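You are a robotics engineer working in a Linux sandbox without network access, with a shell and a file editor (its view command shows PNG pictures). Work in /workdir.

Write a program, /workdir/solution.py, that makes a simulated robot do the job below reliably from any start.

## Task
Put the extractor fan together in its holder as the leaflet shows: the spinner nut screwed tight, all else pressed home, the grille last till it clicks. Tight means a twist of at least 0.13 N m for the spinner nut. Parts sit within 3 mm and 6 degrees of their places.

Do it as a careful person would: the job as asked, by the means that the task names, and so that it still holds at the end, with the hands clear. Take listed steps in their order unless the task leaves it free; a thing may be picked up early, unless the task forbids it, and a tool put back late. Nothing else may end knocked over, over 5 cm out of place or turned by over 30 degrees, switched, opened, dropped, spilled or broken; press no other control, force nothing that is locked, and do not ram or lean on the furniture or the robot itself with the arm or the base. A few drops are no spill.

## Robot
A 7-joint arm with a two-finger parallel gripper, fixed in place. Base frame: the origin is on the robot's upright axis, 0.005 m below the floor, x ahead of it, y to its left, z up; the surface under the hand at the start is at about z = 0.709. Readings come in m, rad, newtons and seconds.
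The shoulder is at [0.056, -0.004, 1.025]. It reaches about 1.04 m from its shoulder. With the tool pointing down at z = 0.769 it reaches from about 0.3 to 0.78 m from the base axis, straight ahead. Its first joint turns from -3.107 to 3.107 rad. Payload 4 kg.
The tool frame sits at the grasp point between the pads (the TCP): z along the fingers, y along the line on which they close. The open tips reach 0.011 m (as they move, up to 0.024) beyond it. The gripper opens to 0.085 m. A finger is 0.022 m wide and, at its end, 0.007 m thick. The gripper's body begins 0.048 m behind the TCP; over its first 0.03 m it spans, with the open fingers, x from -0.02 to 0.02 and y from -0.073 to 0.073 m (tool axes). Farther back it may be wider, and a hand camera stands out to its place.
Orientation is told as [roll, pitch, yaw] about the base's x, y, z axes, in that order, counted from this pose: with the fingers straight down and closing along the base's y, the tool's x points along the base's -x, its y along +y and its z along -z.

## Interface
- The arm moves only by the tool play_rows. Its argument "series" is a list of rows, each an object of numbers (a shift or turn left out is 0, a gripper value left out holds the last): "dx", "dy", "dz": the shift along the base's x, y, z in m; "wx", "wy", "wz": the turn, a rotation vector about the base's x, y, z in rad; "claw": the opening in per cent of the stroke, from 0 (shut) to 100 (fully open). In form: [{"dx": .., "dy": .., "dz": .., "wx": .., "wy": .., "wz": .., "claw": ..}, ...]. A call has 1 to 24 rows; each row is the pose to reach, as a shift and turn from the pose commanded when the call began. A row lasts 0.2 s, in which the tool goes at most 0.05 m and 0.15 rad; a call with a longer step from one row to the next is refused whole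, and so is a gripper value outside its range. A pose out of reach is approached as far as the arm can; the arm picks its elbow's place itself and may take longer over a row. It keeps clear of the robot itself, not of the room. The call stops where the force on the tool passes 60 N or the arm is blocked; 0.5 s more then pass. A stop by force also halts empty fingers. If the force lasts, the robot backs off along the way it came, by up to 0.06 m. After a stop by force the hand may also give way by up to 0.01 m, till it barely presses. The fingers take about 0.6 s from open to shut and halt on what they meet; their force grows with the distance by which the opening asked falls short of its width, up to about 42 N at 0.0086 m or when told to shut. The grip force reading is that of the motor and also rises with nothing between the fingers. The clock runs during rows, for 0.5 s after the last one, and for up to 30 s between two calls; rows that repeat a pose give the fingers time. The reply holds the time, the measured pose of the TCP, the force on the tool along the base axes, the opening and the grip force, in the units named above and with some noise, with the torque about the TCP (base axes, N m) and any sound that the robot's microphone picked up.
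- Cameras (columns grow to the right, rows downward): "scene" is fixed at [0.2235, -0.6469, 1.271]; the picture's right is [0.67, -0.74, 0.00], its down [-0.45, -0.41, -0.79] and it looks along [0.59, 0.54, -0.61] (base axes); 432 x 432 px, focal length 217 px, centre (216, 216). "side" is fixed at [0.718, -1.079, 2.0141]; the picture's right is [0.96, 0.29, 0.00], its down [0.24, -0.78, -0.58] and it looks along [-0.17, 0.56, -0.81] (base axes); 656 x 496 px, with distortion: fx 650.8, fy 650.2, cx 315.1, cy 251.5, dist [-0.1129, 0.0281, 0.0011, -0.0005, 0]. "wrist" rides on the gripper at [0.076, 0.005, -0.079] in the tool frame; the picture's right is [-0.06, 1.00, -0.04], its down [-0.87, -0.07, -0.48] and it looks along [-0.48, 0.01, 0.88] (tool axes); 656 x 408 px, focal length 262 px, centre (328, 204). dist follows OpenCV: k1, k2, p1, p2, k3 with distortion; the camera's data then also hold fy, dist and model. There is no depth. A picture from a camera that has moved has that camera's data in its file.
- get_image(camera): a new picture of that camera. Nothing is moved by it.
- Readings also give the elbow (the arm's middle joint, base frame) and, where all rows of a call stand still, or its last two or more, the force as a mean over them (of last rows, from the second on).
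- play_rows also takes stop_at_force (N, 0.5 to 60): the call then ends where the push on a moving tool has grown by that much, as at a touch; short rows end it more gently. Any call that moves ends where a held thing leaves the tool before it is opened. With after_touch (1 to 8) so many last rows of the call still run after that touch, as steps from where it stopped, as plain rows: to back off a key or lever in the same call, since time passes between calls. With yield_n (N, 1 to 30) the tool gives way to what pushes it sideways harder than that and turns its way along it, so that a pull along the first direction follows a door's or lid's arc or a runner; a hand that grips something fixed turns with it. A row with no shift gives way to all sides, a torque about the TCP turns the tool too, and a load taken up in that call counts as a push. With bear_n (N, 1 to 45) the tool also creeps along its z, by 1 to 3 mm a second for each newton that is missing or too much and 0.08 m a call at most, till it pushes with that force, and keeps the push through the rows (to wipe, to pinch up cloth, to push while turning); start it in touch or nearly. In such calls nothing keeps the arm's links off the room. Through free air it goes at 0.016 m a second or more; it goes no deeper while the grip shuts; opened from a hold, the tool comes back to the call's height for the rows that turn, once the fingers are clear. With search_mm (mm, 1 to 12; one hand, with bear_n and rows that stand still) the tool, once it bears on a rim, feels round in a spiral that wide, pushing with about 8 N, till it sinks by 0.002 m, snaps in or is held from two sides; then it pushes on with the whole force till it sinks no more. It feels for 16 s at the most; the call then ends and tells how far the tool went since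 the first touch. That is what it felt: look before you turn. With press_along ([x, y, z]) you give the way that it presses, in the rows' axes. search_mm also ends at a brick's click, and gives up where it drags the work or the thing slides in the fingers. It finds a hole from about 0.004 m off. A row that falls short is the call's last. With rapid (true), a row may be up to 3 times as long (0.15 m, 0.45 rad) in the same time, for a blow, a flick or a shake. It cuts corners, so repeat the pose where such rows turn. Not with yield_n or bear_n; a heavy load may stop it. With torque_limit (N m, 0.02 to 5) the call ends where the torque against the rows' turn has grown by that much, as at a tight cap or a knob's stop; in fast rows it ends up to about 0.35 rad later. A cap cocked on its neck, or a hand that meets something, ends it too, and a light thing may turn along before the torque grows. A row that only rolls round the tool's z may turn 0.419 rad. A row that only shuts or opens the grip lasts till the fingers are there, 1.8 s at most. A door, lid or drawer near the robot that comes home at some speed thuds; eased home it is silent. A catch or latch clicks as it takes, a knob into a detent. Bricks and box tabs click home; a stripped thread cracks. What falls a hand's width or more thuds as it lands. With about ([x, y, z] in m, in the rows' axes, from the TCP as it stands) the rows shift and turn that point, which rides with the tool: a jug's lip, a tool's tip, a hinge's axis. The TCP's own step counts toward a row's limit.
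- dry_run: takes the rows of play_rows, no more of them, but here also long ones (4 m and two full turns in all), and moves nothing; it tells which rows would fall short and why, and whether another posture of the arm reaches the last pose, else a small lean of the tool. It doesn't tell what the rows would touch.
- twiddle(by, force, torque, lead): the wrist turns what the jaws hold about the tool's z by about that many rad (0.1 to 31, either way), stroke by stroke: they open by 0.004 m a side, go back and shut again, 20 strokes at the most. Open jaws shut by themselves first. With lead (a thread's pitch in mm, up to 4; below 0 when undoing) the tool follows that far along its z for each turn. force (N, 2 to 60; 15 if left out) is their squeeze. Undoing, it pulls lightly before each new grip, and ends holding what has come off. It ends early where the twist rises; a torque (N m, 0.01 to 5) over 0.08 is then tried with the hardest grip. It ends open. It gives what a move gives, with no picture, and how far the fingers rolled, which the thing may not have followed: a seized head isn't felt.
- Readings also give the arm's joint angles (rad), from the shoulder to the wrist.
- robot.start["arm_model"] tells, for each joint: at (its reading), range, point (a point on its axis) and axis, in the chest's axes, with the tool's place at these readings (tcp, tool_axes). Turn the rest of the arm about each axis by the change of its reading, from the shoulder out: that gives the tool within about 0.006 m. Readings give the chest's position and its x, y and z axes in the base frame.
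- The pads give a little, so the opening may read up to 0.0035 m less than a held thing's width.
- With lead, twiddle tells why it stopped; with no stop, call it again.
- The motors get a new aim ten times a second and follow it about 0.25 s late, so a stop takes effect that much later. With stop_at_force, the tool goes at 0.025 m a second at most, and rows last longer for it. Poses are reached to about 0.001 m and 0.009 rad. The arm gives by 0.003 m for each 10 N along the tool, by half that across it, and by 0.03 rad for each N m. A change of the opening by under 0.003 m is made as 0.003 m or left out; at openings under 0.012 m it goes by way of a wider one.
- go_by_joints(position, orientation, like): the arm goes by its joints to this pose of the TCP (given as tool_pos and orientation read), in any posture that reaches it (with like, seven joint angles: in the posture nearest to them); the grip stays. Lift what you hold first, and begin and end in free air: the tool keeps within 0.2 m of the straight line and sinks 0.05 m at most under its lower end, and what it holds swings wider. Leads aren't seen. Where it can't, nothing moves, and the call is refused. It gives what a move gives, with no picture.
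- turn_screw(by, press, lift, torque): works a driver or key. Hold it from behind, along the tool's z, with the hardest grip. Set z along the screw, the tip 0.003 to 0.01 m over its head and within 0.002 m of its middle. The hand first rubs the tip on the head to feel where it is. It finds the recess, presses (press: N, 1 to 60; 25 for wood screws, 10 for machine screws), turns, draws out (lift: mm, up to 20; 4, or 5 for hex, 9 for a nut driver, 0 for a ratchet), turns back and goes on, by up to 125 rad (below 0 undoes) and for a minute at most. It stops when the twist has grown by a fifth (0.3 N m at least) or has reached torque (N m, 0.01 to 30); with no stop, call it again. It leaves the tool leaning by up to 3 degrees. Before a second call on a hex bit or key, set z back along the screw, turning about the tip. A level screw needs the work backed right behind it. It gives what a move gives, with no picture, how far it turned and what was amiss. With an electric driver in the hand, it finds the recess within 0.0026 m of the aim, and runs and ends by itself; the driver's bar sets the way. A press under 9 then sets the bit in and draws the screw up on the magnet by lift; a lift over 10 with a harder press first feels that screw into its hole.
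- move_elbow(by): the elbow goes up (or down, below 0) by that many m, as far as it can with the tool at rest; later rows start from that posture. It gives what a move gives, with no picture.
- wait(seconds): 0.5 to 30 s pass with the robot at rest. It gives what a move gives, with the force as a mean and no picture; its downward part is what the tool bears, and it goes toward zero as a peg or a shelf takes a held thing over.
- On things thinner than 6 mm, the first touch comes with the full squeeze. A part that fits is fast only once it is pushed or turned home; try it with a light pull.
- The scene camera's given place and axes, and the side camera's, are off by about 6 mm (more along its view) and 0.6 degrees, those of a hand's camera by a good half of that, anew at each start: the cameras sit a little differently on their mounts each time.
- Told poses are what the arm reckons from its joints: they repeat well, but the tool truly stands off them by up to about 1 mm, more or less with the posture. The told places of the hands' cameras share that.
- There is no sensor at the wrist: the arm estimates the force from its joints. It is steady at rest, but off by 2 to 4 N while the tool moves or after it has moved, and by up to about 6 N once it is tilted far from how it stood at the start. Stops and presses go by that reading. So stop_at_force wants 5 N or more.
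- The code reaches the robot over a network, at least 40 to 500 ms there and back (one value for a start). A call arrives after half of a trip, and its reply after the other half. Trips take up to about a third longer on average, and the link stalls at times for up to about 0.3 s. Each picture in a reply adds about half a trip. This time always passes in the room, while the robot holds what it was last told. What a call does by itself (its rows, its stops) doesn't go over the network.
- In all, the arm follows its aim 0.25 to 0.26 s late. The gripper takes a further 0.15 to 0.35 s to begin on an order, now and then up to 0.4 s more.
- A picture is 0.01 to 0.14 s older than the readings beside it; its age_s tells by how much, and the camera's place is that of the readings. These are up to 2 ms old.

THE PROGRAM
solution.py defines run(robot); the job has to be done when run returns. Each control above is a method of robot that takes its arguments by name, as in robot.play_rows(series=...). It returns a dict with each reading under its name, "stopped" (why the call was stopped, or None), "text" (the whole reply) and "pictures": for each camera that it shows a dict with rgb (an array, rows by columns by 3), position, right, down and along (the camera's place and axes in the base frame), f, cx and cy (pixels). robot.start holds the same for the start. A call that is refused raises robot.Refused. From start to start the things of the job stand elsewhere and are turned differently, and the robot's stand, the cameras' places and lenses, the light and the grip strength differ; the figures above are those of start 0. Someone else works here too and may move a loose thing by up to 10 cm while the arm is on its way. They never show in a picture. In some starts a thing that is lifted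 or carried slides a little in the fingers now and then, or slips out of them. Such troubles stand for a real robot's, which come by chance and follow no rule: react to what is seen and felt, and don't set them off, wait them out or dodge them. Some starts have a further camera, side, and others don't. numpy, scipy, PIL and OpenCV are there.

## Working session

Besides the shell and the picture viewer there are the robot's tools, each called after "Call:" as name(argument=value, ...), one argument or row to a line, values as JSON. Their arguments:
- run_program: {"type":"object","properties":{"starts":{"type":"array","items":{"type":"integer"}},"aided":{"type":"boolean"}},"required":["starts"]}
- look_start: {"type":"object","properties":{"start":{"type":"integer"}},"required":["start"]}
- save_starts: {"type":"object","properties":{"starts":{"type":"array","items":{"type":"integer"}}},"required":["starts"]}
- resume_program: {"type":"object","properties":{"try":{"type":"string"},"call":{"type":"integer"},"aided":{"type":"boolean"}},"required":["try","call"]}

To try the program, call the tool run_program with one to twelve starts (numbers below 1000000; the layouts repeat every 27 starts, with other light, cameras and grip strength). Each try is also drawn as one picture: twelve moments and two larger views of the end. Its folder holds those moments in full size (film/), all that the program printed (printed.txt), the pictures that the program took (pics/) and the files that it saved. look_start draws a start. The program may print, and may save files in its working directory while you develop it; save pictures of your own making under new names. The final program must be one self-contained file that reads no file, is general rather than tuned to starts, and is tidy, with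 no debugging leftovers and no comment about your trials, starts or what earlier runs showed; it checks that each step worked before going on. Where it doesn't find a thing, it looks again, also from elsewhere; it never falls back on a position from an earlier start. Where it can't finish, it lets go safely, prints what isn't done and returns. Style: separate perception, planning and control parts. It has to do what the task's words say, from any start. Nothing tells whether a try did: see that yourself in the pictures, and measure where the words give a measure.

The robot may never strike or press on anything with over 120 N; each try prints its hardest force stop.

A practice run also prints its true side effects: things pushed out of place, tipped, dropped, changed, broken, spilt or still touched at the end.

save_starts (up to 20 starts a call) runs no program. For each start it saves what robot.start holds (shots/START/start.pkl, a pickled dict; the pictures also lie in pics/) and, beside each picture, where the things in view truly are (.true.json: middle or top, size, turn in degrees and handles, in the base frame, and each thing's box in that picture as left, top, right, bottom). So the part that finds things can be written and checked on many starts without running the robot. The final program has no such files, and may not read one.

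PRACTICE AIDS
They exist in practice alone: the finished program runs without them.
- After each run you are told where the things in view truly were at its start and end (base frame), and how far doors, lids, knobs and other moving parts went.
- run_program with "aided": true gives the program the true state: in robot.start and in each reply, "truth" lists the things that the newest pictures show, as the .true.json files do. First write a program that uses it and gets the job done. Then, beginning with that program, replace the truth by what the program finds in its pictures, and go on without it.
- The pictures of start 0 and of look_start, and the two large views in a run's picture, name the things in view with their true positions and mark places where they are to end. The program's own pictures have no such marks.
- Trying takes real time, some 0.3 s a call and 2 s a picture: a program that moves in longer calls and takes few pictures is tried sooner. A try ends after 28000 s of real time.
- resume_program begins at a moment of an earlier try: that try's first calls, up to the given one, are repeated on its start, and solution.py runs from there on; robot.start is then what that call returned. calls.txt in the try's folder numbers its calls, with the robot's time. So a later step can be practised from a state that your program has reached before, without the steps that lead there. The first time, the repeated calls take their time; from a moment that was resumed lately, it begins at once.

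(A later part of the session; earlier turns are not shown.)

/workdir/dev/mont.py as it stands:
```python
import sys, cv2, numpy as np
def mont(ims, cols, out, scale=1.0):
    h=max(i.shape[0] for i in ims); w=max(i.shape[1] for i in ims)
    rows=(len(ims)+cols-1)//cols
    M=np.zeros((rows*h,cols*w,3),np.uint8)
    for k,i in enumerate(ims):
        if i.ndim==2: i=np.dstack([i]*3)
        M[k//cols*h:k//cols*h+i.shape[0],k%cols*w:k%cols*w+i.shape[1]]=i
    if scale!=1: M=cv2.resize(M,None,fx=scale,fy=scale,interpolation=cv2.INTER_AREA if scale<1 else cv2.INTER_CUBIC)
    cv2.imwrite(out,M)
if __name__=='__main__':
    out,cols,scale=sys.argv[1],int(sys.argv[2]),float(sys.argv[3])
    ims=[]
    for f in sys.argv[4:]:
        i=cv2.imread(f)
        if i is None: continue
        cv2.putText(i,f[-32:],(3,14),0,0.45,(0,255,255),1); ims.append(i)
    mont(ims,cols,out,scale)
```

View /workdir/tmp/a.png

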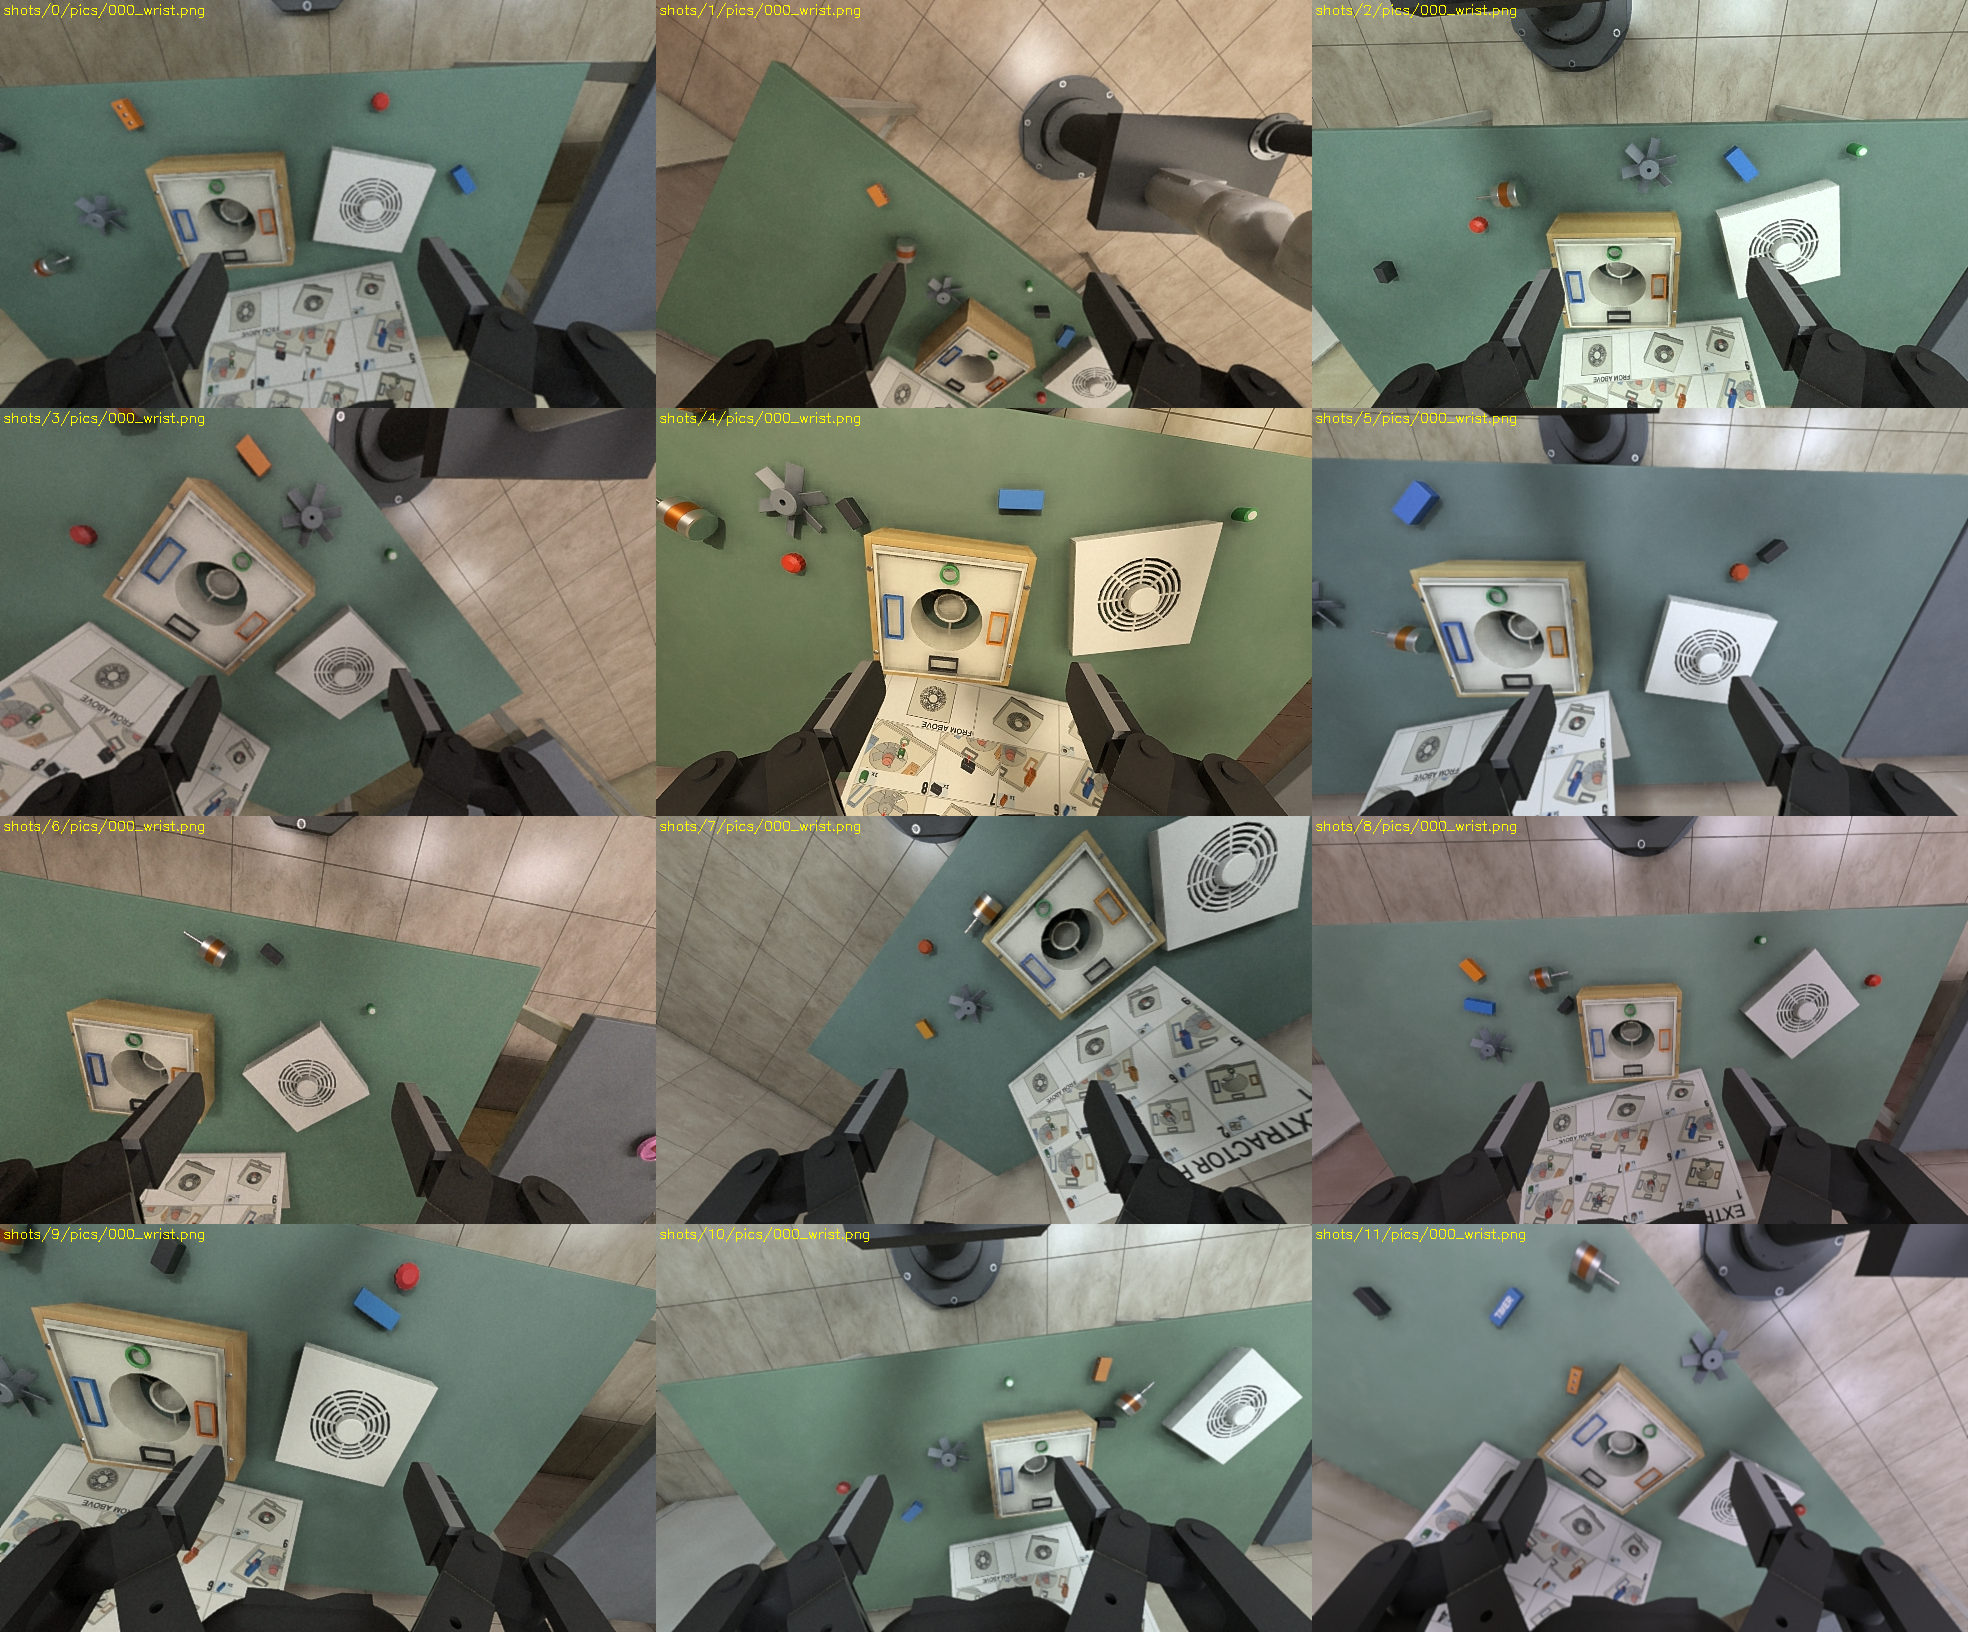

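View /workdir/tmp/b.png

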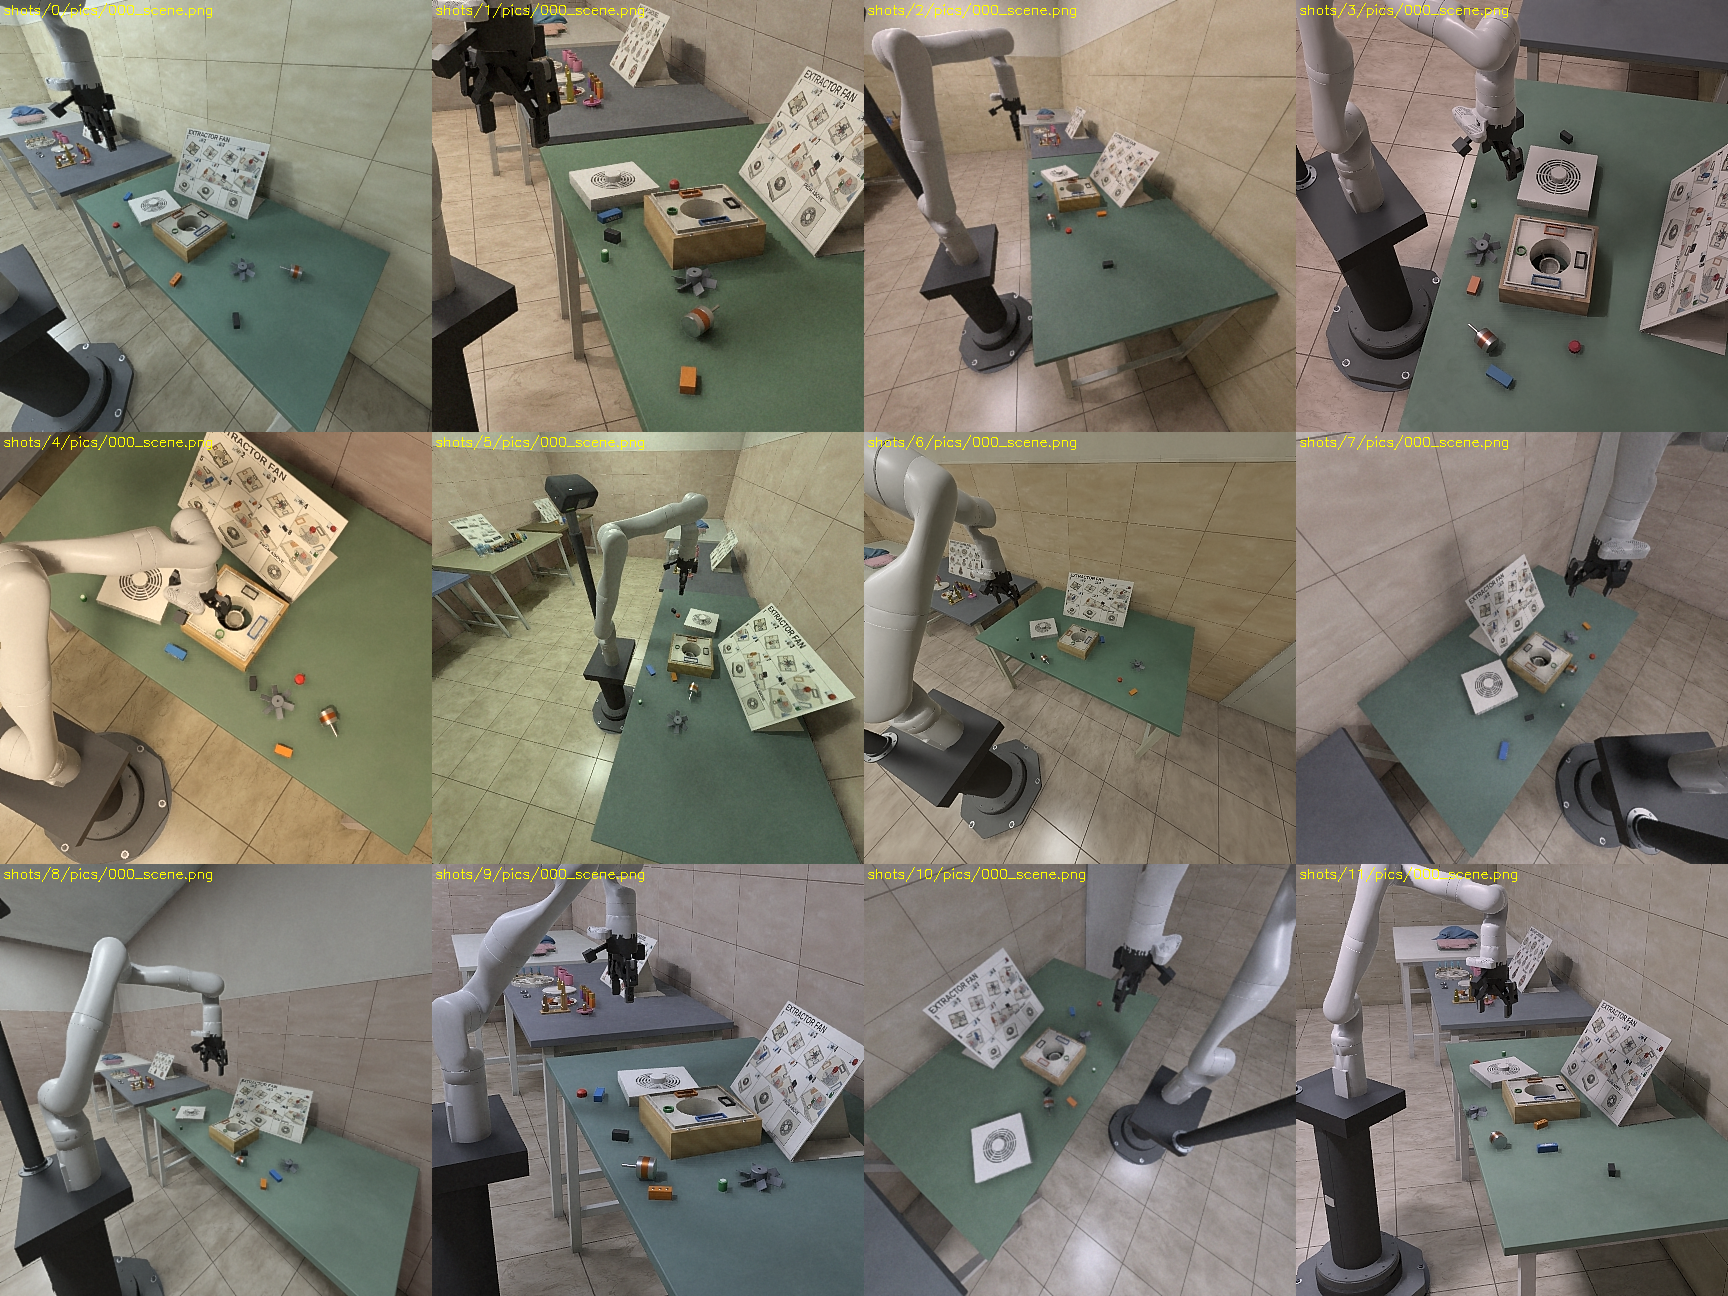

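```bash
cd /workdir && python3 - <<'E'
import pickle,json,glob,numpy as np
from scipy.spatial.transform import Rotation as Ro
np.set_printoptions(precision=3,suppress=True,linewidth=200)
R0=np.diag([-1.,1,-1])
for s in list(range(30))+[54,55]:
    d=pickle.load(open(f'shots/{s}/start.pkl','rb'))
    R=Ro.from_euler('xyz',d['orientation']).as_matrix()@R0
    w=d['pictures']['wrist']; sc=d['pictures']['scene']
    T={}
    for f in glob.glob(f'shots/{s}/pics/*.true.json'):
        for t in json.load(open(f))['things']: T[t['name']]=t
    zt=T['impeller']['foot_top_z'][0]
    print(s,np.array(d['tool_pos']),np.array(d['orientation']),'zt',zt,'h%.3f'%(d['tool_pos'][2]-zt),'chest',np.array(d['chest position']),'q',np.array(d['joint angles']))
    print('     cam',R.T@(w['position']-d['tool_pos']),R.T@w['along'],R.T@w['right'],w['f'],w['rgb'].shape,w.get('dist'),'| scene',sc['position'],sc['f'],sc['rgb'].shape, sc.get('dist'), 'sh',np.array(d['arm_model']['point'][0]))
E
```

```text
0 [0.46  0.005 1.067] [ 0.     0.    -0.002] zt 0.709 h0.358 chest [-0.    -0.     1.025] q [-0.838  0.726 -1.646  1.515  0.728  1.662  2.388]
     cam [ 0.076  0.004 -0.079] [-0.481  0.006  0.876] [-0.059  0.998 -0.039] 261.7 (408, 656, 3) None | scene [ 0.224 -0.647  1.271] 216.9 (432, 432, 3) None sh [ 0.06   0.    -0.128]
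1 [-0.009 -0.376  1.173] [ 0.002  0.    -0.002] zt 0.8 h0.373 chest [-0.    -0.     1.025] q [-1.485  0.168  0.344  1.276 -0.058  1.71  -1.325]
     cam [ 0.077 -0.005 -0.083] [-0.355 -0.004  0.935] [0.04  0.999 0.019] 248.9 (408, 656, 3) None | scene [-0.449 -0.885  1.404] 561.1 (432, 432, 3) None sh [ 0.06   0.    -0.128]
2 [0.377 0.266 1.173] [-0.002  0.001 -0.002] zt 0.824 h0.349 chest [ 0.    -0.     1.025] q [ 0.646  0.251 -0.068  1.161  0.016  1.731  2.429]
     cam [ 0.084  0.    -0.08 ] [-0.424 -0.035  0.905] [-0.069  0.998  0.006] 260.4 (408, 656, 3) None | scene [ 0.401 -0.646  1.384] 180.6 (432, 432, 3) None sh [ 0.06   0.    -0.128]
3 [ 0.273 -0.325  1.065] [0.    0.    0.002] zt 0.753 h0.312 chest [ 0.    -0.     1.025] q [-0.986  0.194  0.01   1.58  -0.002  1.368 -2.145]
     cam [ 0.084  0.005 -0.079] [-0.439  0.062  0.896] [ 0.008  0.998 -0.065] 240.9 (408, 656, 3) None | scene [-0.161 -1.004  2.024] 593.5 (432, 432, 3) None sh [ 0.06   0.    -0.128]
4 [ 0.524 -0.144  0.967] [ 0.    -0.001  0.   ] zt 0.667 h0.300 chest [-0.     0.     1.025] q [ 0.178  0.56   0.782  1.504 -0.407  1.244 -2.484]
     cam [ 0.08   0.004 -0.081] [-0.447  0.001  0.894] [0.006 1.    0.001] 251.7 (408, 656, 3) None | scene [ 0.119 -0.401  2.155] 561.6 (432, 432, 3) None sh [ 0.06   0.    -0.128]
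5 [0.434 0.15  1.2  ] [ 0.    -0.002 -0.002] zt 0.901 h0.299 chest [ 0.    -0.     1.025] q [ 0.002  0.281 -0.574  1.077  0.157  1.822  2.621]
     cam [ 0.083 -0.003 -0.08 ] [-0.386  0.029  0.922] [-0.028  0.999 -0.043] 229.2 (408, 656, 3) None | scene [ 0.399 -0.646  1.619] 171.6 (432, 432, 3) None sh [ 0.06   0.    -0.128]
6 [0.541 0.054 0.97 ] [ 0.    -0.002  0.   ] zt 0.653 h0.317 chest [-0.     0.     1.025] q [-0.431  0.66  -0.949  1.463  0.545  1.297  2.576]
     cam [ 0.079  0.005 -0.082] [-0.387  0.044  0.921] [ 0.063  0.998 -0.022] 257.9 (408, 656, 3) None | scene [ 0.054 -0.498  1.371] 174.1 (432, 432, 3) None sh [ 0.06   0.    -0.128]
7 [0.469 0.274 1.056] [0. 0. 0.] zt 0.697 h0.359 chest [-0.     0.     1.025] q [ 0.401  0.466 -0.312  1.244  0.14   1.454  2.443]
     cam [ 0.082  0.002 -0.08 ] [-0.474 -0.062  0.878] [0.015 0.997 0.079] 251.2 (408, 656, 3) None | scene [0.053 0.5   1.414] 198.4 (432, 432, 3) None sh [ 0.06   0.    -0.128]
8 [ 0.537 -0.08   1.03 ] [0. 0. 0.] zt 0.661 h0.369 chest [0.    0.    1.025] q [ 0.276  0.489  0.73   1.372 -0.323  1.401 -2.693]
     cam [ 0.078 -0.001 -0.082] [-0.384  0.027  0.923] [-0.048  0.998 -0.049] 243.1 (408, 656, 3) None | scene [ 0.054 -0.646  1.224] 188.1 (432, 432, 3) None sh [ 0.06   0.    -0.128]
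9 [0.457 0.051 1.024] [ 0.    -0.001 -0.002] zt 0.731 h0.293 chest [ 0.    -0.     1.025] q [ 2.33  -0.738  1.508  1.677  0.738  1.534  2.264]
     cam [ 0.077 -0.002 -0.082] [-0.503  0.047  0.863] [0.103 0.995 0.006] 259.1 (408, 656, 3) None | scene [-0.051 -1.298  1.355] 593.5 (432, 432, 3) None sh [ 0.06   0.    -0.128]
10 [0.372 0.055 1.15 ] [0.001 0.    0.002] zt 0.788 h0.362 chest [-0.    -0.     1.025] q [ 2.    -0.433  1.257  1.546  0.415  1.723  2.436]
     cam [ 0.078  0.004 -0.085] [-0.436  0.016  0.9  ] [-0.08   0.995 -0.057] 228.9 (408, 656, 3) None | scene [0.222 0.498 1.506] 176.6 (432, 432, 3) None sh [ 0.06   0.    -0.128]
11 [ 0.244 -0.428  1.035] [ 0.    -0.002 -0.002] zt 0.658 h0.377 chest [ 0.    -0.     1.025] q [-1.131  0.386  0.056  1.41  -0.023  1.346 -1.955]
     cam [ 0.078  0.    -0.085] [-0.488  0.002  0.873] [0.013 1.    0.005] 271.6 (408, 656, 3) None | scene [-1.09  -1.382  1.522] 593.5 (432, 432, 3) None sh [ 0.06   0.    -0.128]
12 [ 0.365 -0.09   1.185] [0. 0. 0.] zt 0.826 h0.359 chest [0.    0.    1.025] q [-0.087  0.012  0.208  1.401 -0.002  1.728 -2.848]
     cam [ 0.077 -0.006 -0.083] [-0.493  0.017  0.87 ] [0.052 0.999 0.01 ] 223.2 (408, 656, 3) None | scene [-0.19  -1.546  2.235] 593.5 (432, 432, 3) None sh [ 0.06   0.    -0.128]
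13 [ 0.134 -0.44   1.075] [0. 0. 0.] zt 0.711 h0.364 chest [ 0.    -0.     1.025] q [-1.154  0.33   0.37   1.382 -0.117  1.45  -1.623]
     cam [ 0.079 -0.006 -0.084] [-0.417 -0.057  0.907] [0.019 0.997 0.072] 246.9 (408, 656, 3) None | scene [ 0.396 -0.5    1.421] 152.0 (432, 432, 3) None sh [ 0.06   0.    -0.128]
14 [0.453 0.077 1.089] [0.002 0.    0.   ] zt 0.763 h0.326 chest [ 0.    -0.     1.025] q [-0.531  0.37  -1.047  1.456  0.318  1.497  2.632]
     cam [ 0.086  0.002 -0.084] [-0.362 -0.069  0.93 ] [0.042 0.995 0.09 ] 251.1 (408, 656, 3) None | scene [ 0.045 -1.496  1.474] 593.5 (432, 432, 3) None sh [ 0.06   0.    -0.128]
15 [ 0.026 -0.459  1.043] [0. 0. 0.] zt 0.724 h0.319 chest [ 0.    -0.     1.025] q [-1.641  0.37   0.012  1.407 -0.005  1.365 -1.489]
     cam [ 0.079  0.002 -0.082] [-0.441 -0.063  0.895] [-0.01   0.998  0.065] 245.0 (408, 656, 3) None | scene [-0.134 -1.216  1.932] 593.5 (432, 432, 3) None sh [ 0.06   0.    -0.128]
16 [ 0.041 -0.458  1.056] [-0.003 -0.004  0.   ] zt 0.766 h0.290 chest [ 0.    -0.     1.025] q [-1.452  0.358  0.244  1.389 -0.091  1.401 -1.445]
     cam [ 0.079 -0.002 -0.08 ] [-0.378 -0.031  0.925] [0.06  0.997 0.058] 279.5 (408, 656, 3) None | scene [ 0.157 -1.013  2.342] 593.5 (432, 432, 3) None sh [ 0.06   0.    -0.128]
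17 [ 0.288 -0.315  1.031] [0. 0. 0.] zt 0.681 h0.350 chest [ 0.    -0.     1.025] q [-0.942  0.215  0.007  1.665 -0.002  1.262 -2.192]
     cam [ 0.078  0.004 -0.079] [-0.444  0.002  0.896] [-0.055  0.998 -0.03 ] 222.8 (408, 656, 3) None | scene [-0.106 -1.212  1.453] 593.5 (432, 432, 3) None sh [ 0.06   0.    -0.128]
18 [ 0.074 -0.369  1.132] [ 0.    -0.002  0.002] zt 0.756 h0.376 chest [0.    0.    1.025] q [-1.534  0.129  0.002  1.443 -0.002  1.569 -1.604]
     cam [ 0.083 -0.006 -0.08 ] [-0.454  0.048  0.89 ] [-0.017  0.998 -0.062] 278.6 (408, 656, 3) None | scene [ 0.4   -0.649  1.474] 144.8 (432, 432, 3) None sh [ 0.06   0.    -0.128]
19 [ 0.352 -0.296  1.047] [ 0.002 -0.002  0.   ] zt 0.707 h0.340 chest [-0.    -0.     1.025] q [-0.77   0.264  0.038  1.546 -0.012  1.33  -2.332]
     cam [ 0.081 -0.006 -0.081] [-0.377 -0.022  0.926] [-0.042  0.999  0.006] 257.4 (408, 656, 3) None | scene [ 0.44  -1.03   1.833] 593.5 (432, 432, 3) None sh [ 0.06   0.    -0.128]
20 [ 0.416 -0.105  1.111] [ 0.    -0.001  0.003] zt 0.74 h0.371 chest [-0.    -0.     1.025] q [ 0.164  0.138  0.539  1.517 -0.072  1.504 -2.763]
     cam [ 0.083 -0.003 -0.079] [-0.431  0.028  0.902] [ 0.047  0.999 -0.009] 222.4 (408, 656, 3) None | scene [ 0.051 -0.646  1.296] 171.9 (432, 432, 3) None sh [ 0.06   0.    -0.128]
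21 [ 0.29  -0.365  0.975] [0.    0.    0.002] zt 0.628 h0.347 chest [-0.    -0.     1.025] q [-1.007  0.358  0.007  1.656 -0.002  1.129 -2.128]
     cam [ 0.084  0.    -0.079] [-0.358  0.062  0.932] [-0.023  0.997 -0.075] 263.4 (408, 656, 3) None | scene [-0.183 -0.587  1.922] 593.5 (432, 432, 3) None sh [ 0.06   0.    -0.128]
22 [ 0.369 -0.274  1.104] [0.    0.    0.002] zt 0.785 h0.319 chest [-0.     0.     1.025] q [-0.6    0.236  0.169  1.4   -0.04   1.51  -2.372]
     cam [ 0.082 -0.005 -0.078] [-0.438 -0.02   0.899] [-0.001  1.     0.022] 277.9 (408, 656, 3) None | scene [ 0.222 -0.498  1.344] 145.6 (432, 432, 3) None sh [ 0.06   0.    -0.128]
23 [ 0.012 -0.376  1.18 ] [0. 0. 0.] zt 0.805 h0.375 chest [-0.     0.     1.025] q [-1.443  0.162  0.328  1.257 -0.052  1.733 -1.382]
     cam [ 0.081 -0.001 -0.083] [-0.385 -0.06   0.921] [0.06  0.994 0.09 ] 270.6 (408, 656, 3) None | scene [ 0.219 -0.498  1.523] 182.7 (432, 432, 3) None sh [ 0.06   0.    -0.128]
24 [-0.015 -0.46   0.986] [-0.002 -0.002 -0.002] zt 0.7 h0.286 chest [-0.     0.     1.025] q [-1.721  0.421  0.023  1.518 -0.012  1.201 -1.398]
     cam [ 0.075 -0.002 -0.078] [-0.45   0.032  0.892] [-0.034  0.998 -0.053] 241.9 (408, 656, 3) None | scene [ 0.398 -0.647  1.417] 222.4 (432, 432, 3) None sh [ 0.06   0.    -0.128]
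25 [ 0.197 -0.416  1.01 ] [0. 0. 0.] zt 0.632 h0.378 chest [-0.    -0.     1.025] q [-1.25   0.339  0.009  1.562 -0.003  1.241 -1.881]
     cam [ 0.083  0.002 -0.082] [-0.427  0.062  0.902] [ 0.054  0.998 -0.043] 272.2 (408, 656, 3) None | scene [ 0.399 -0.499  1.351] 194.3 (432, 432, 3) None sh [ 0.06   0.    -0.128]
26 [ 0.173 -0.334  1.215] [0. 0. 0.] zt 0.912 h0.303 chest [ 0.    -0.     1.025] q [-0.92   0.113  0.394  1.201 -0.045  1.836 -1.841]
     cam [ 0.077 -0.001 -0.084] [-0.37   0.016  0.929] [-0.091  0.995 -0.053] 275.3 (408, 656, 3) None | scene [-0.382 -0.931  1.629] 593.5 (432, 432, 3) None sh [ 0.06   0.    -0.128]
27 [ 0.243 -0.399  1.095] [0. 0. 0.] zt 0.709 h0.386 chest [ 0.    -0.     1.025] q [-0.874  0.307  0.387  1.349 -0.115  1.506 -1.888]
     cam [ 0.081  0.004 -0.084] [-0.445 -0.067  0.893] [0.004 0.997 0.076] 276.1 (408, 656, 3) None | scene [ 0.677 -0.809  2.282] 593.5 (432, 432, 3) None sh [ 0.06   0.    -0.128]
28 [ 0.408 -0.211  1.136] [ 0.002 -0.002  0.   ] zt 0.8 h0.336 chest [ 0.    -0.     1.025] q [-0.281  0.223  0.36   1.325 -0.08   1.607 -2.512]
     cam [ 0.078  0.005 -0.085] [-0.427  0.045  0.903] [ 0.038  0.999 -0.032] 240.6 (408, 656, 3) None | scene [-1.256 -0.83   1.27 ] 593.5 (432, 432, 3) None sh [ 0.06   0.    -0.128]
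29 [0.274 0.258 1.126] [ 0.     0.    -0.001] zt 0.824 h0.302 chest [0.    0.    1.025] q [ 0.866  0.049 -0.009  1.552  0.     1.541  2.265]
     cam [ 0.083 -0.003 -0.084] [-0.409 -0.01   0.913] [-0.033  0.999 -0.004] 257.6 (408, 656, 3) None | scene [ 0.401 -0.646  1.544] 222.2 (432, 432, 3) None sh [ 0.06   0.    -0.128]
54 [ 0.519 -0.014  1.005] [0. 0. 0.] zt 0.709 h0.296 chest [ 0.    -0.     1.025] q [-0.649  0.602 -1.052  1.477  0.527  1.367  2.709]
     cam [ 0.085 -0.005 -0.082] [-0.495  0.063  0.867] [ 0.117  0.993 -0.005] 266.6 (408, 656, 3) None | scene [ 0.157 -1.932  1.556] 593.5 (432, 432, 3) None sh [ 0.06   0.    -0.128]
55 [ 0.346 -0.302  1.106] [0. 0. 0.] zt 0.8 h0.306 chest [-0.    -0.     1.025] q [-0.511  0.25   0.414  1.393 -0.099  1.52  -2.224]
     cam [ 0.081  0.002 -0.081] [-0.377 -0.052  0.925] [-0.103  0.995  0.014] 223.5 (408, 656, 3) None | scene [ 0.399 -0.647  1.357] 202.5 (432, 432, 3) None sh [ 0.06   0.    -0.128]
```

Call:
look_start(
  start=4,
)

```text
time: 0.0
tool_pos: [0.5243, -0.1439, 0.9666]
orientation: [0.0, -0.001, 0.0]
force: [0.0, 0.0, 0.0]
wrist_torque: [0.0, 0.0, 0.0]
finger_gap: 0.0852
gripper_force: 0.0
joint angles: [0.178, 0.56, 0.782, 1.504, -0.407, 1.244, -2.484]
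elbow: [0.2852, 0.033, 1.379]
chest position: [-0.0001, 0.0, 1.0247]
chest axes: [[1.0, -0.0001, 0.0], [0.0001, 1.0, 0.0], [0.0, 0.0, 1.0]]
pictures: runs/003_start4/pics/000_scene.png, runs/003_start4/pics/000_wrist.png, runs/003_start4/pics/000_side.png
```

```bash
cd /workdir && ls -R runs | head -30; python3 dev/mont.py tmp/a.png 2 1.5 runs/003_start4/pics/000_{wrist,side,scene}.png
```

```text
runs:
003_start4

runs/003_start4:
pics

runs/003_start4/pics:
000_scene.json
000_scene.png
000_side.json
000_side.png
000_wrist.json
000_wrist.png
```

View /workdir/tmp/a.png

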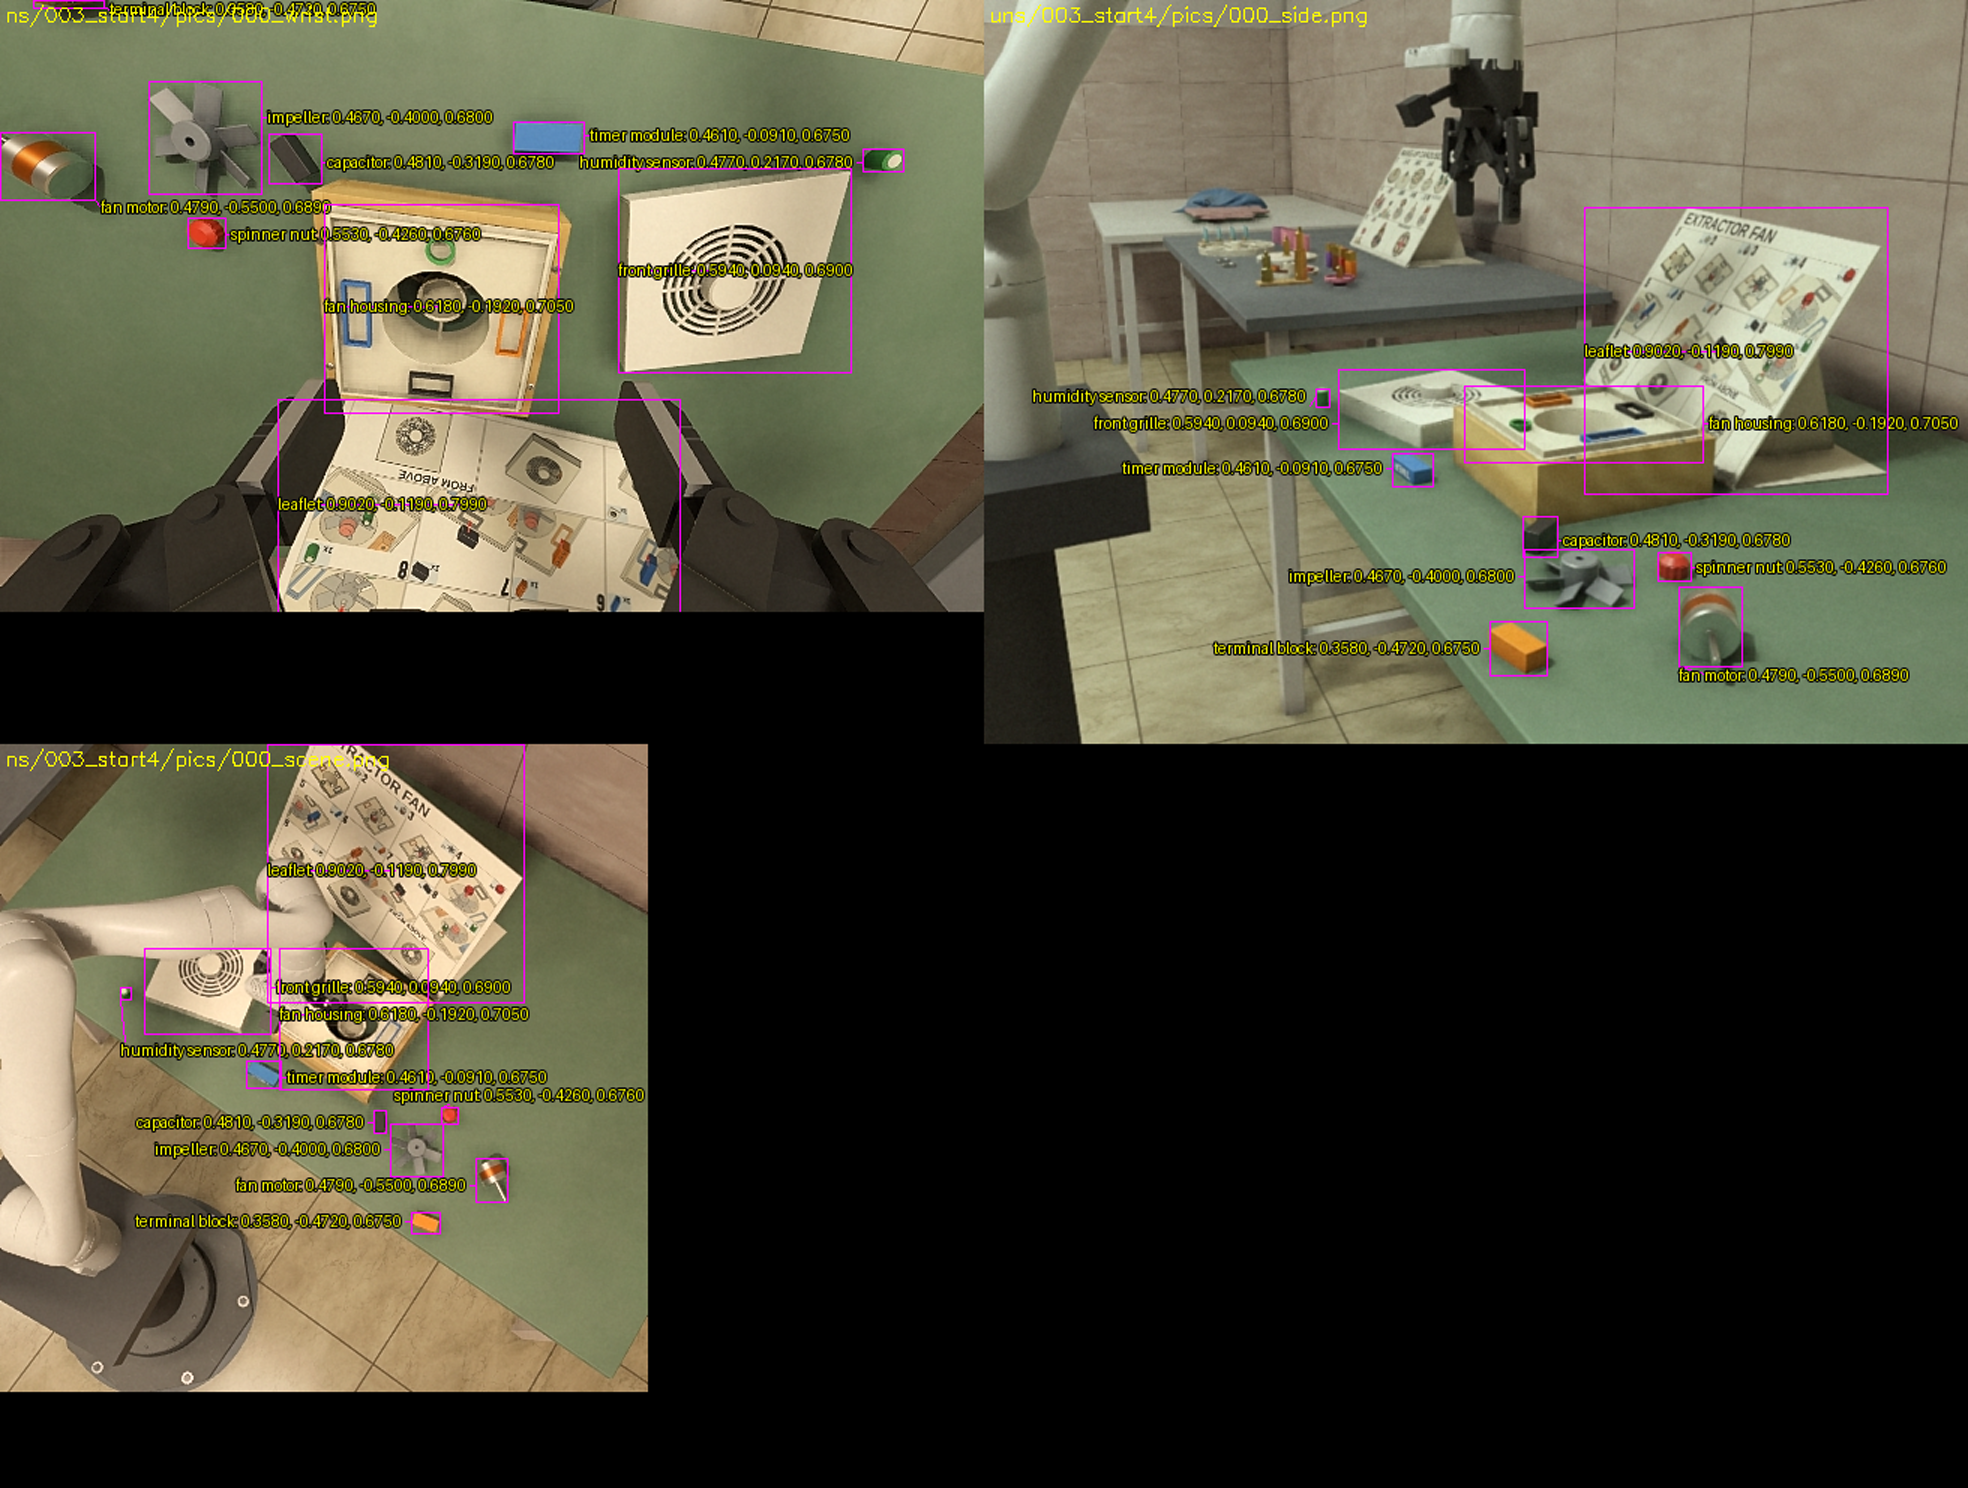

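```bash
cd /workdir && cat > dev/base0.py <<'E'
import numpy as np, pickle
from scipy.spatial.transform import Rotation as Ro
np.set_printoptions(precision=4,suppress=True,linewidth=200)
R0=np.diag([-1.,1,-1])
def rv(v): return Ro.from_rotvec(v).as_matrix()
def lg(R): return Ro.from_matrix(R).as_rotvec()
def Rz(a): return rv([0,0,a])
def Ry(a): return rv([0,a,0])
def Rx(a): return rv([a,0,0])
def down(yaw,pitch=0): return Rz(yaw)@Ry(pitch)@R0
class Arm:
    def __init__(s,robot):
        s.r=robot; s.take(robot.start); s.cp=s.p.copy(); s.cR=s.R.copy(); s.shots=[]
        w=robot.start['pictures'].get('wrist') or robot.get_image(camera='wrist')['pictures']['wrist']
        s.camp=s.R.T@(w['position']-s.p); s.camR=s.R.T@np.array([w['right'],w['down'],w['along']]).T
    def take(s,d):
        s.d=d; s.p=np.array(d['tool_pos']); s.R=Ro.from_euler('xyz',d['orientation']).as_matrix()@R0
        return d
    def sync(s): s.cp=s.p.copy(); s.cR=s.R.copy()
    def go(s,p=None,R=None,claw=None,v=0.045,w=0.14,hold=0,**kw):
        p=s.cp if p is None else np.array(p,float); R=s.cR if R is None else R
        while True:
            dp=p-s.cp; dw=lg(R@s.cR.T)
            n=max(1,int(np.ceil(max(np.linalg.norm(dp)/v,np.linalg.norm(dw)/w))))
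            m=min(n,24-hold); rows=[]
            for i in list(range(1,m+1))+[m]*hold:
                r=dict(zip(('dx','dy','dz','wx','wy','wz'),map(float,np.r_[dp,dw]*i/n)))
                if claw is not None: r['claw']=float(claw)
                rows.append(r)
            d=s.take(s.r.play_rows(series=rows,**kw))
            s.cp=s.cp+dp*m/n; s.cR=rv(dw*m/n)@s.cR
            if d['stopped']:
                print('STOP',d['stopped']); s.sync(); return d
            if m==n: return d
    def aim(s,target,dist,R):
        c=np.array(target)-dist*(R@s.camR[:,2]); return c-R@s.camp
    def shot(s,tag,cam='wrist'):
        d=s.r.get_image(camera=cam); s.shots.append((tag,d)); return d
    def show(s,tag=''):
        d=s.d; print(tag,'t',d['time'],'p',s.p,'err',(s.p-s.cp)*1000,'rerr',lg(s.R@s.cR.T),'F',d['force'],'T',d['wrist_torque'],'gap',d['finger_gap'],d['gripper_force'],'q',d['joint angles'],d['stopped'])
E
cat dev/base0.py > solution.py; cat >> solution.py <<'E'
def run(robot):
    a=Arm(robot)
    print([m for m in dir(robot) if not m.startswith('_')])
    T={t['name']:t for t in robot.start['truth']} if isinstance(robot.start['truth'],list) else robot.start['truth']
    print(T)
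    L=np.array([0.89,-0.115,0.80]); yaw=np.radians(-16)
    R=down(yaw,-0.45)
    d=a.go(a.aim(L+[0,0,0.06],0.30,R),R); print(d.keys(),d['pictures'].keys(),d['text']); a.show()
    d=a.shot('leaf'); print(d.keys(),d['text'])
    side=Rz(yaw)@[0,1,0]; up=Rz(yaw)@[0.57,0,0.82]
    for u,v in [(0.11,0.1),(-0.11,0.1),(-0.11,0.02),(0.11,0.02),(0.11,-0.05),(-0.06,-0.05)]:
        a.go(a.aim(L+u*side+v*up,0.17,R),R); a.show(); a.shot('leaf')
    H=np.array([0.618,-0.192,0.74])
    a.go([0.6,-0.19,0.93],down(0))
    for yaw,pitch,dist in [(0,0.45,0.2),(0,0,0.2),(1.57,0,0.18)]:
        R=down(yaw,pitch); a.go(a.aim(H,dist,R),R); a.show(); a.shot('housing')
    for n,c in [('grille',[0.594,0.094,0.71]),('sensor',[0.477,0.217,0.68]),('timer',[0.461,-0.091,0.675]),('cap',[0.481,-0.319,0.678]),('imp',[0.467,-0.4,0.68]),('nut',[0.553,-0.426,0.676]),('motor',[0.479,-0.55,0.689]),('term',[0.358,-0.472,0.675])]:
        R=down(0,0)
        p=a.aim(c,0.16,R)
        a.go([a.cp[0],a.cp[1],0.82]); a.go([p[0],p[1],0.82],R); a.go(p); a.show(n); a.shot(n)
    a.go([a.cp[0],a.cp[1],0.85])
E
```

```text
(no output)
```

Call:
run_program(
  starts=[4],
  aided=true,
)

```text
start 4: the program ran to its end; ended at 70 s after 54 calls; force stops 0; side effects: none; picture: runs/004_start4/film.png
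truly, at the start (base frame, m): capacitor middle [0.481, -0.319, 0.678], turned -152.0 degrees; humidity sensor middle [0.477, 0.217, 0.678], turned -18.0 degrees; fan motor middle [0.479, -0.55, 0.689], turned -129.0 degrees; impeller middle [0.467, -0.4, 0.68], turned 157.0 degrees; spinner nut middle [0.553, -0.426, 0.676], turned -119.0 degrees; timer module middle [0.461, -0.091, 0.675], turned -1.0 degrees; terminal block middle [0.358, -0.472, 0.675], turned -177.0 degrees; front grille middle [0.594, 0.094, 0.69], turned -172.0 degrees; fan housing middle [0.618, -0.192, 0.705], turned -97.0 degrees; leaflet middle [0.902, -0.119, 0.799], turned -106.0 degrees
truly, at the end (base frame, m): capacitor middle [0.481, -0.319, 0.678], turned -152.0 degrees; humidity sensor middle [0.477, 0.217, 0.678], turned -18.0 degrees; fan motor middle [0.479, -0.55, 0.689], turned -129.0 degrees; impeller middle [0.467, -0.4, 0.68], turned 157.0 degrees; spinner nut middle [0.553, -0.426, 0.676], turned -119.0 degrees; timer module middle [0.461, -0.091, 0.675], turned -1.0 degrees; terminal block middle [0.358, -0.472, 0.675], turned -177.0 degrees; front grille middle [0.594, 0.094, 0.69], turned -172.0 degrees
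0.0008  0.0013] F [-0.2, 1.6, -0.7] T [-0.32, -0.08, 0.08] gap 0.0852 0.1 q [0.328, 1.326, 1.588, 1.401, -1.665, 1.323, -2.307] None
 t 21.0 p [ 0.5637 -0.2246  0.8607] err [-88.6419 -28.86    28.2217] rerr [ 0.    -0.007  0.   ] F [-0.4, 0.5, -1.2] T [-0.07, 0.01, 0.22] gap 0.0852 0.1 q [0.0, 1.299, 1.354, 0.782, -0.906, 1.93, -2.316] None
 t 22.8 p [ 0.5195 -0.2246  0.8663] err [-89.1982 -28.86    28.0906] rerr [-0.    -0.007 -0.   ] F [-0.4, -0.6, -1.3] T [0.1, -0.01, 0.35] gap 0.0852 0.1 q [0.208, 1.009, 1.335, 1.574, -1.004, 1.368, -1.902] None
 t 26.3 p [ 0.5331 -0.222   0.8485] err [-88.6157 -29.6374  28.1796] rerr [ 0.002 -0.002  0.003] F [-2.3, 0.6, 0.0] T [-0.01, -0.18, 0.24] gap 0.0852 0.1 q [0.101, 0.885, 0.998, 1.541, -0.791, 1.161, -0.51] None
grille t 31.7 p [0.5142 0.0608 0.7998] err [-88.3824 -29.508   27.3686] rerr [-0.002 -0.002  0.003] F [-1.3, 0.0, -1.1] T [-0.01, -0.1, 0.27] gap 0.0852 0.1 q [0.86, 1.084, 1.33, 1.826, -1.136, 1.241, -2.306] None
sensor t 36.1 p [0.397  0.1837 0.7698] err [-88.5824 -29.608   27.3686] rerr [-0.002 -0.002  0.002] F [0.2, 0.1, -0.8] T [-0.04, 0.11, 0.26] gap 0.0852 0.1 q [1.302, 1.112, 1.36, 2.094, -1.251, 1.175, -2.461] None
timer t 40.7 p [ 0.3805 -0.124   0.7648] err [-89.0824 -29.308   27.3686] rerr [ 0.    -0.     0.002] F [0.4, 0.9, -0.8] T [-0.01, 0.11, 0.22] gap 0.0852 0.0 q [0.412, 0.97, 1.222, 2.227, -1.23, 0.965, -1.539] None
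cap t 45.3 p [ 0.4007 -0.3518  0.7677] err [-88.8824 -29.108   27.2686] rerr [ 0.    -0.002  0.002] F [-0.9, 2.3, 0.1] T [-0.27, -0.14, 0.49] gap 0.0852 0.1 q [-0.175, 1.073, 1.134, 1.724, -1.093, 1.115, -1.466] None
imp t 50.5 p [ 0.387  -0.4329  0.7697] err [-88.5824 -29.208   27.2686] rerr [ 0.    -0.002  0.002] F [-0.7, 1.0, 0.4] T [-0.16, -0.06, 0.28] gap 0.0852 0.1 q [-0.367, 1.121, 1.112, 1.518, -1.059, 1.185, -1.464] None
nut t 55.6 p [ 0.473  -0.4602  0.7663] err [-88.5824 -30.508   27.8686] rerr [ 0.    -0.003  0.002] F [-0.8, 1.0, 0.5] T [-0.33, 0.01, 0.31] gap 0.0852 0.1 q [-0.394, 1.229, 1.115, 1.178, -1.068, 1.314, -1.716] None
motor t 61.2 p [ 0.4001 -0.5833  0.7796] err [-87.4824 -29.608   28.1686] rerr [ 0.    -0.003  0.003] F [-0.9, 0.7, -0.1] T [-0.15, -0.11, 0.14] gap 0.0852 0.1 q [-0.723, 1.288, 1.101, 0.833, -1.047, 1.436, -1.688] None
term t 67.6 p [ 0.2785 -0.5054  0.7661] err [-88.0824 -29.708   28.6686] rerr [-0.002 -0.003  0.002] F [-0.7, -2.5, -0.4] T [0.18, -0.12, 0.11] gap 0.0852 0.0 q [-0.616, 1.136, 1.107, 1.489, -1.065, 1.192, -1.237] None
```

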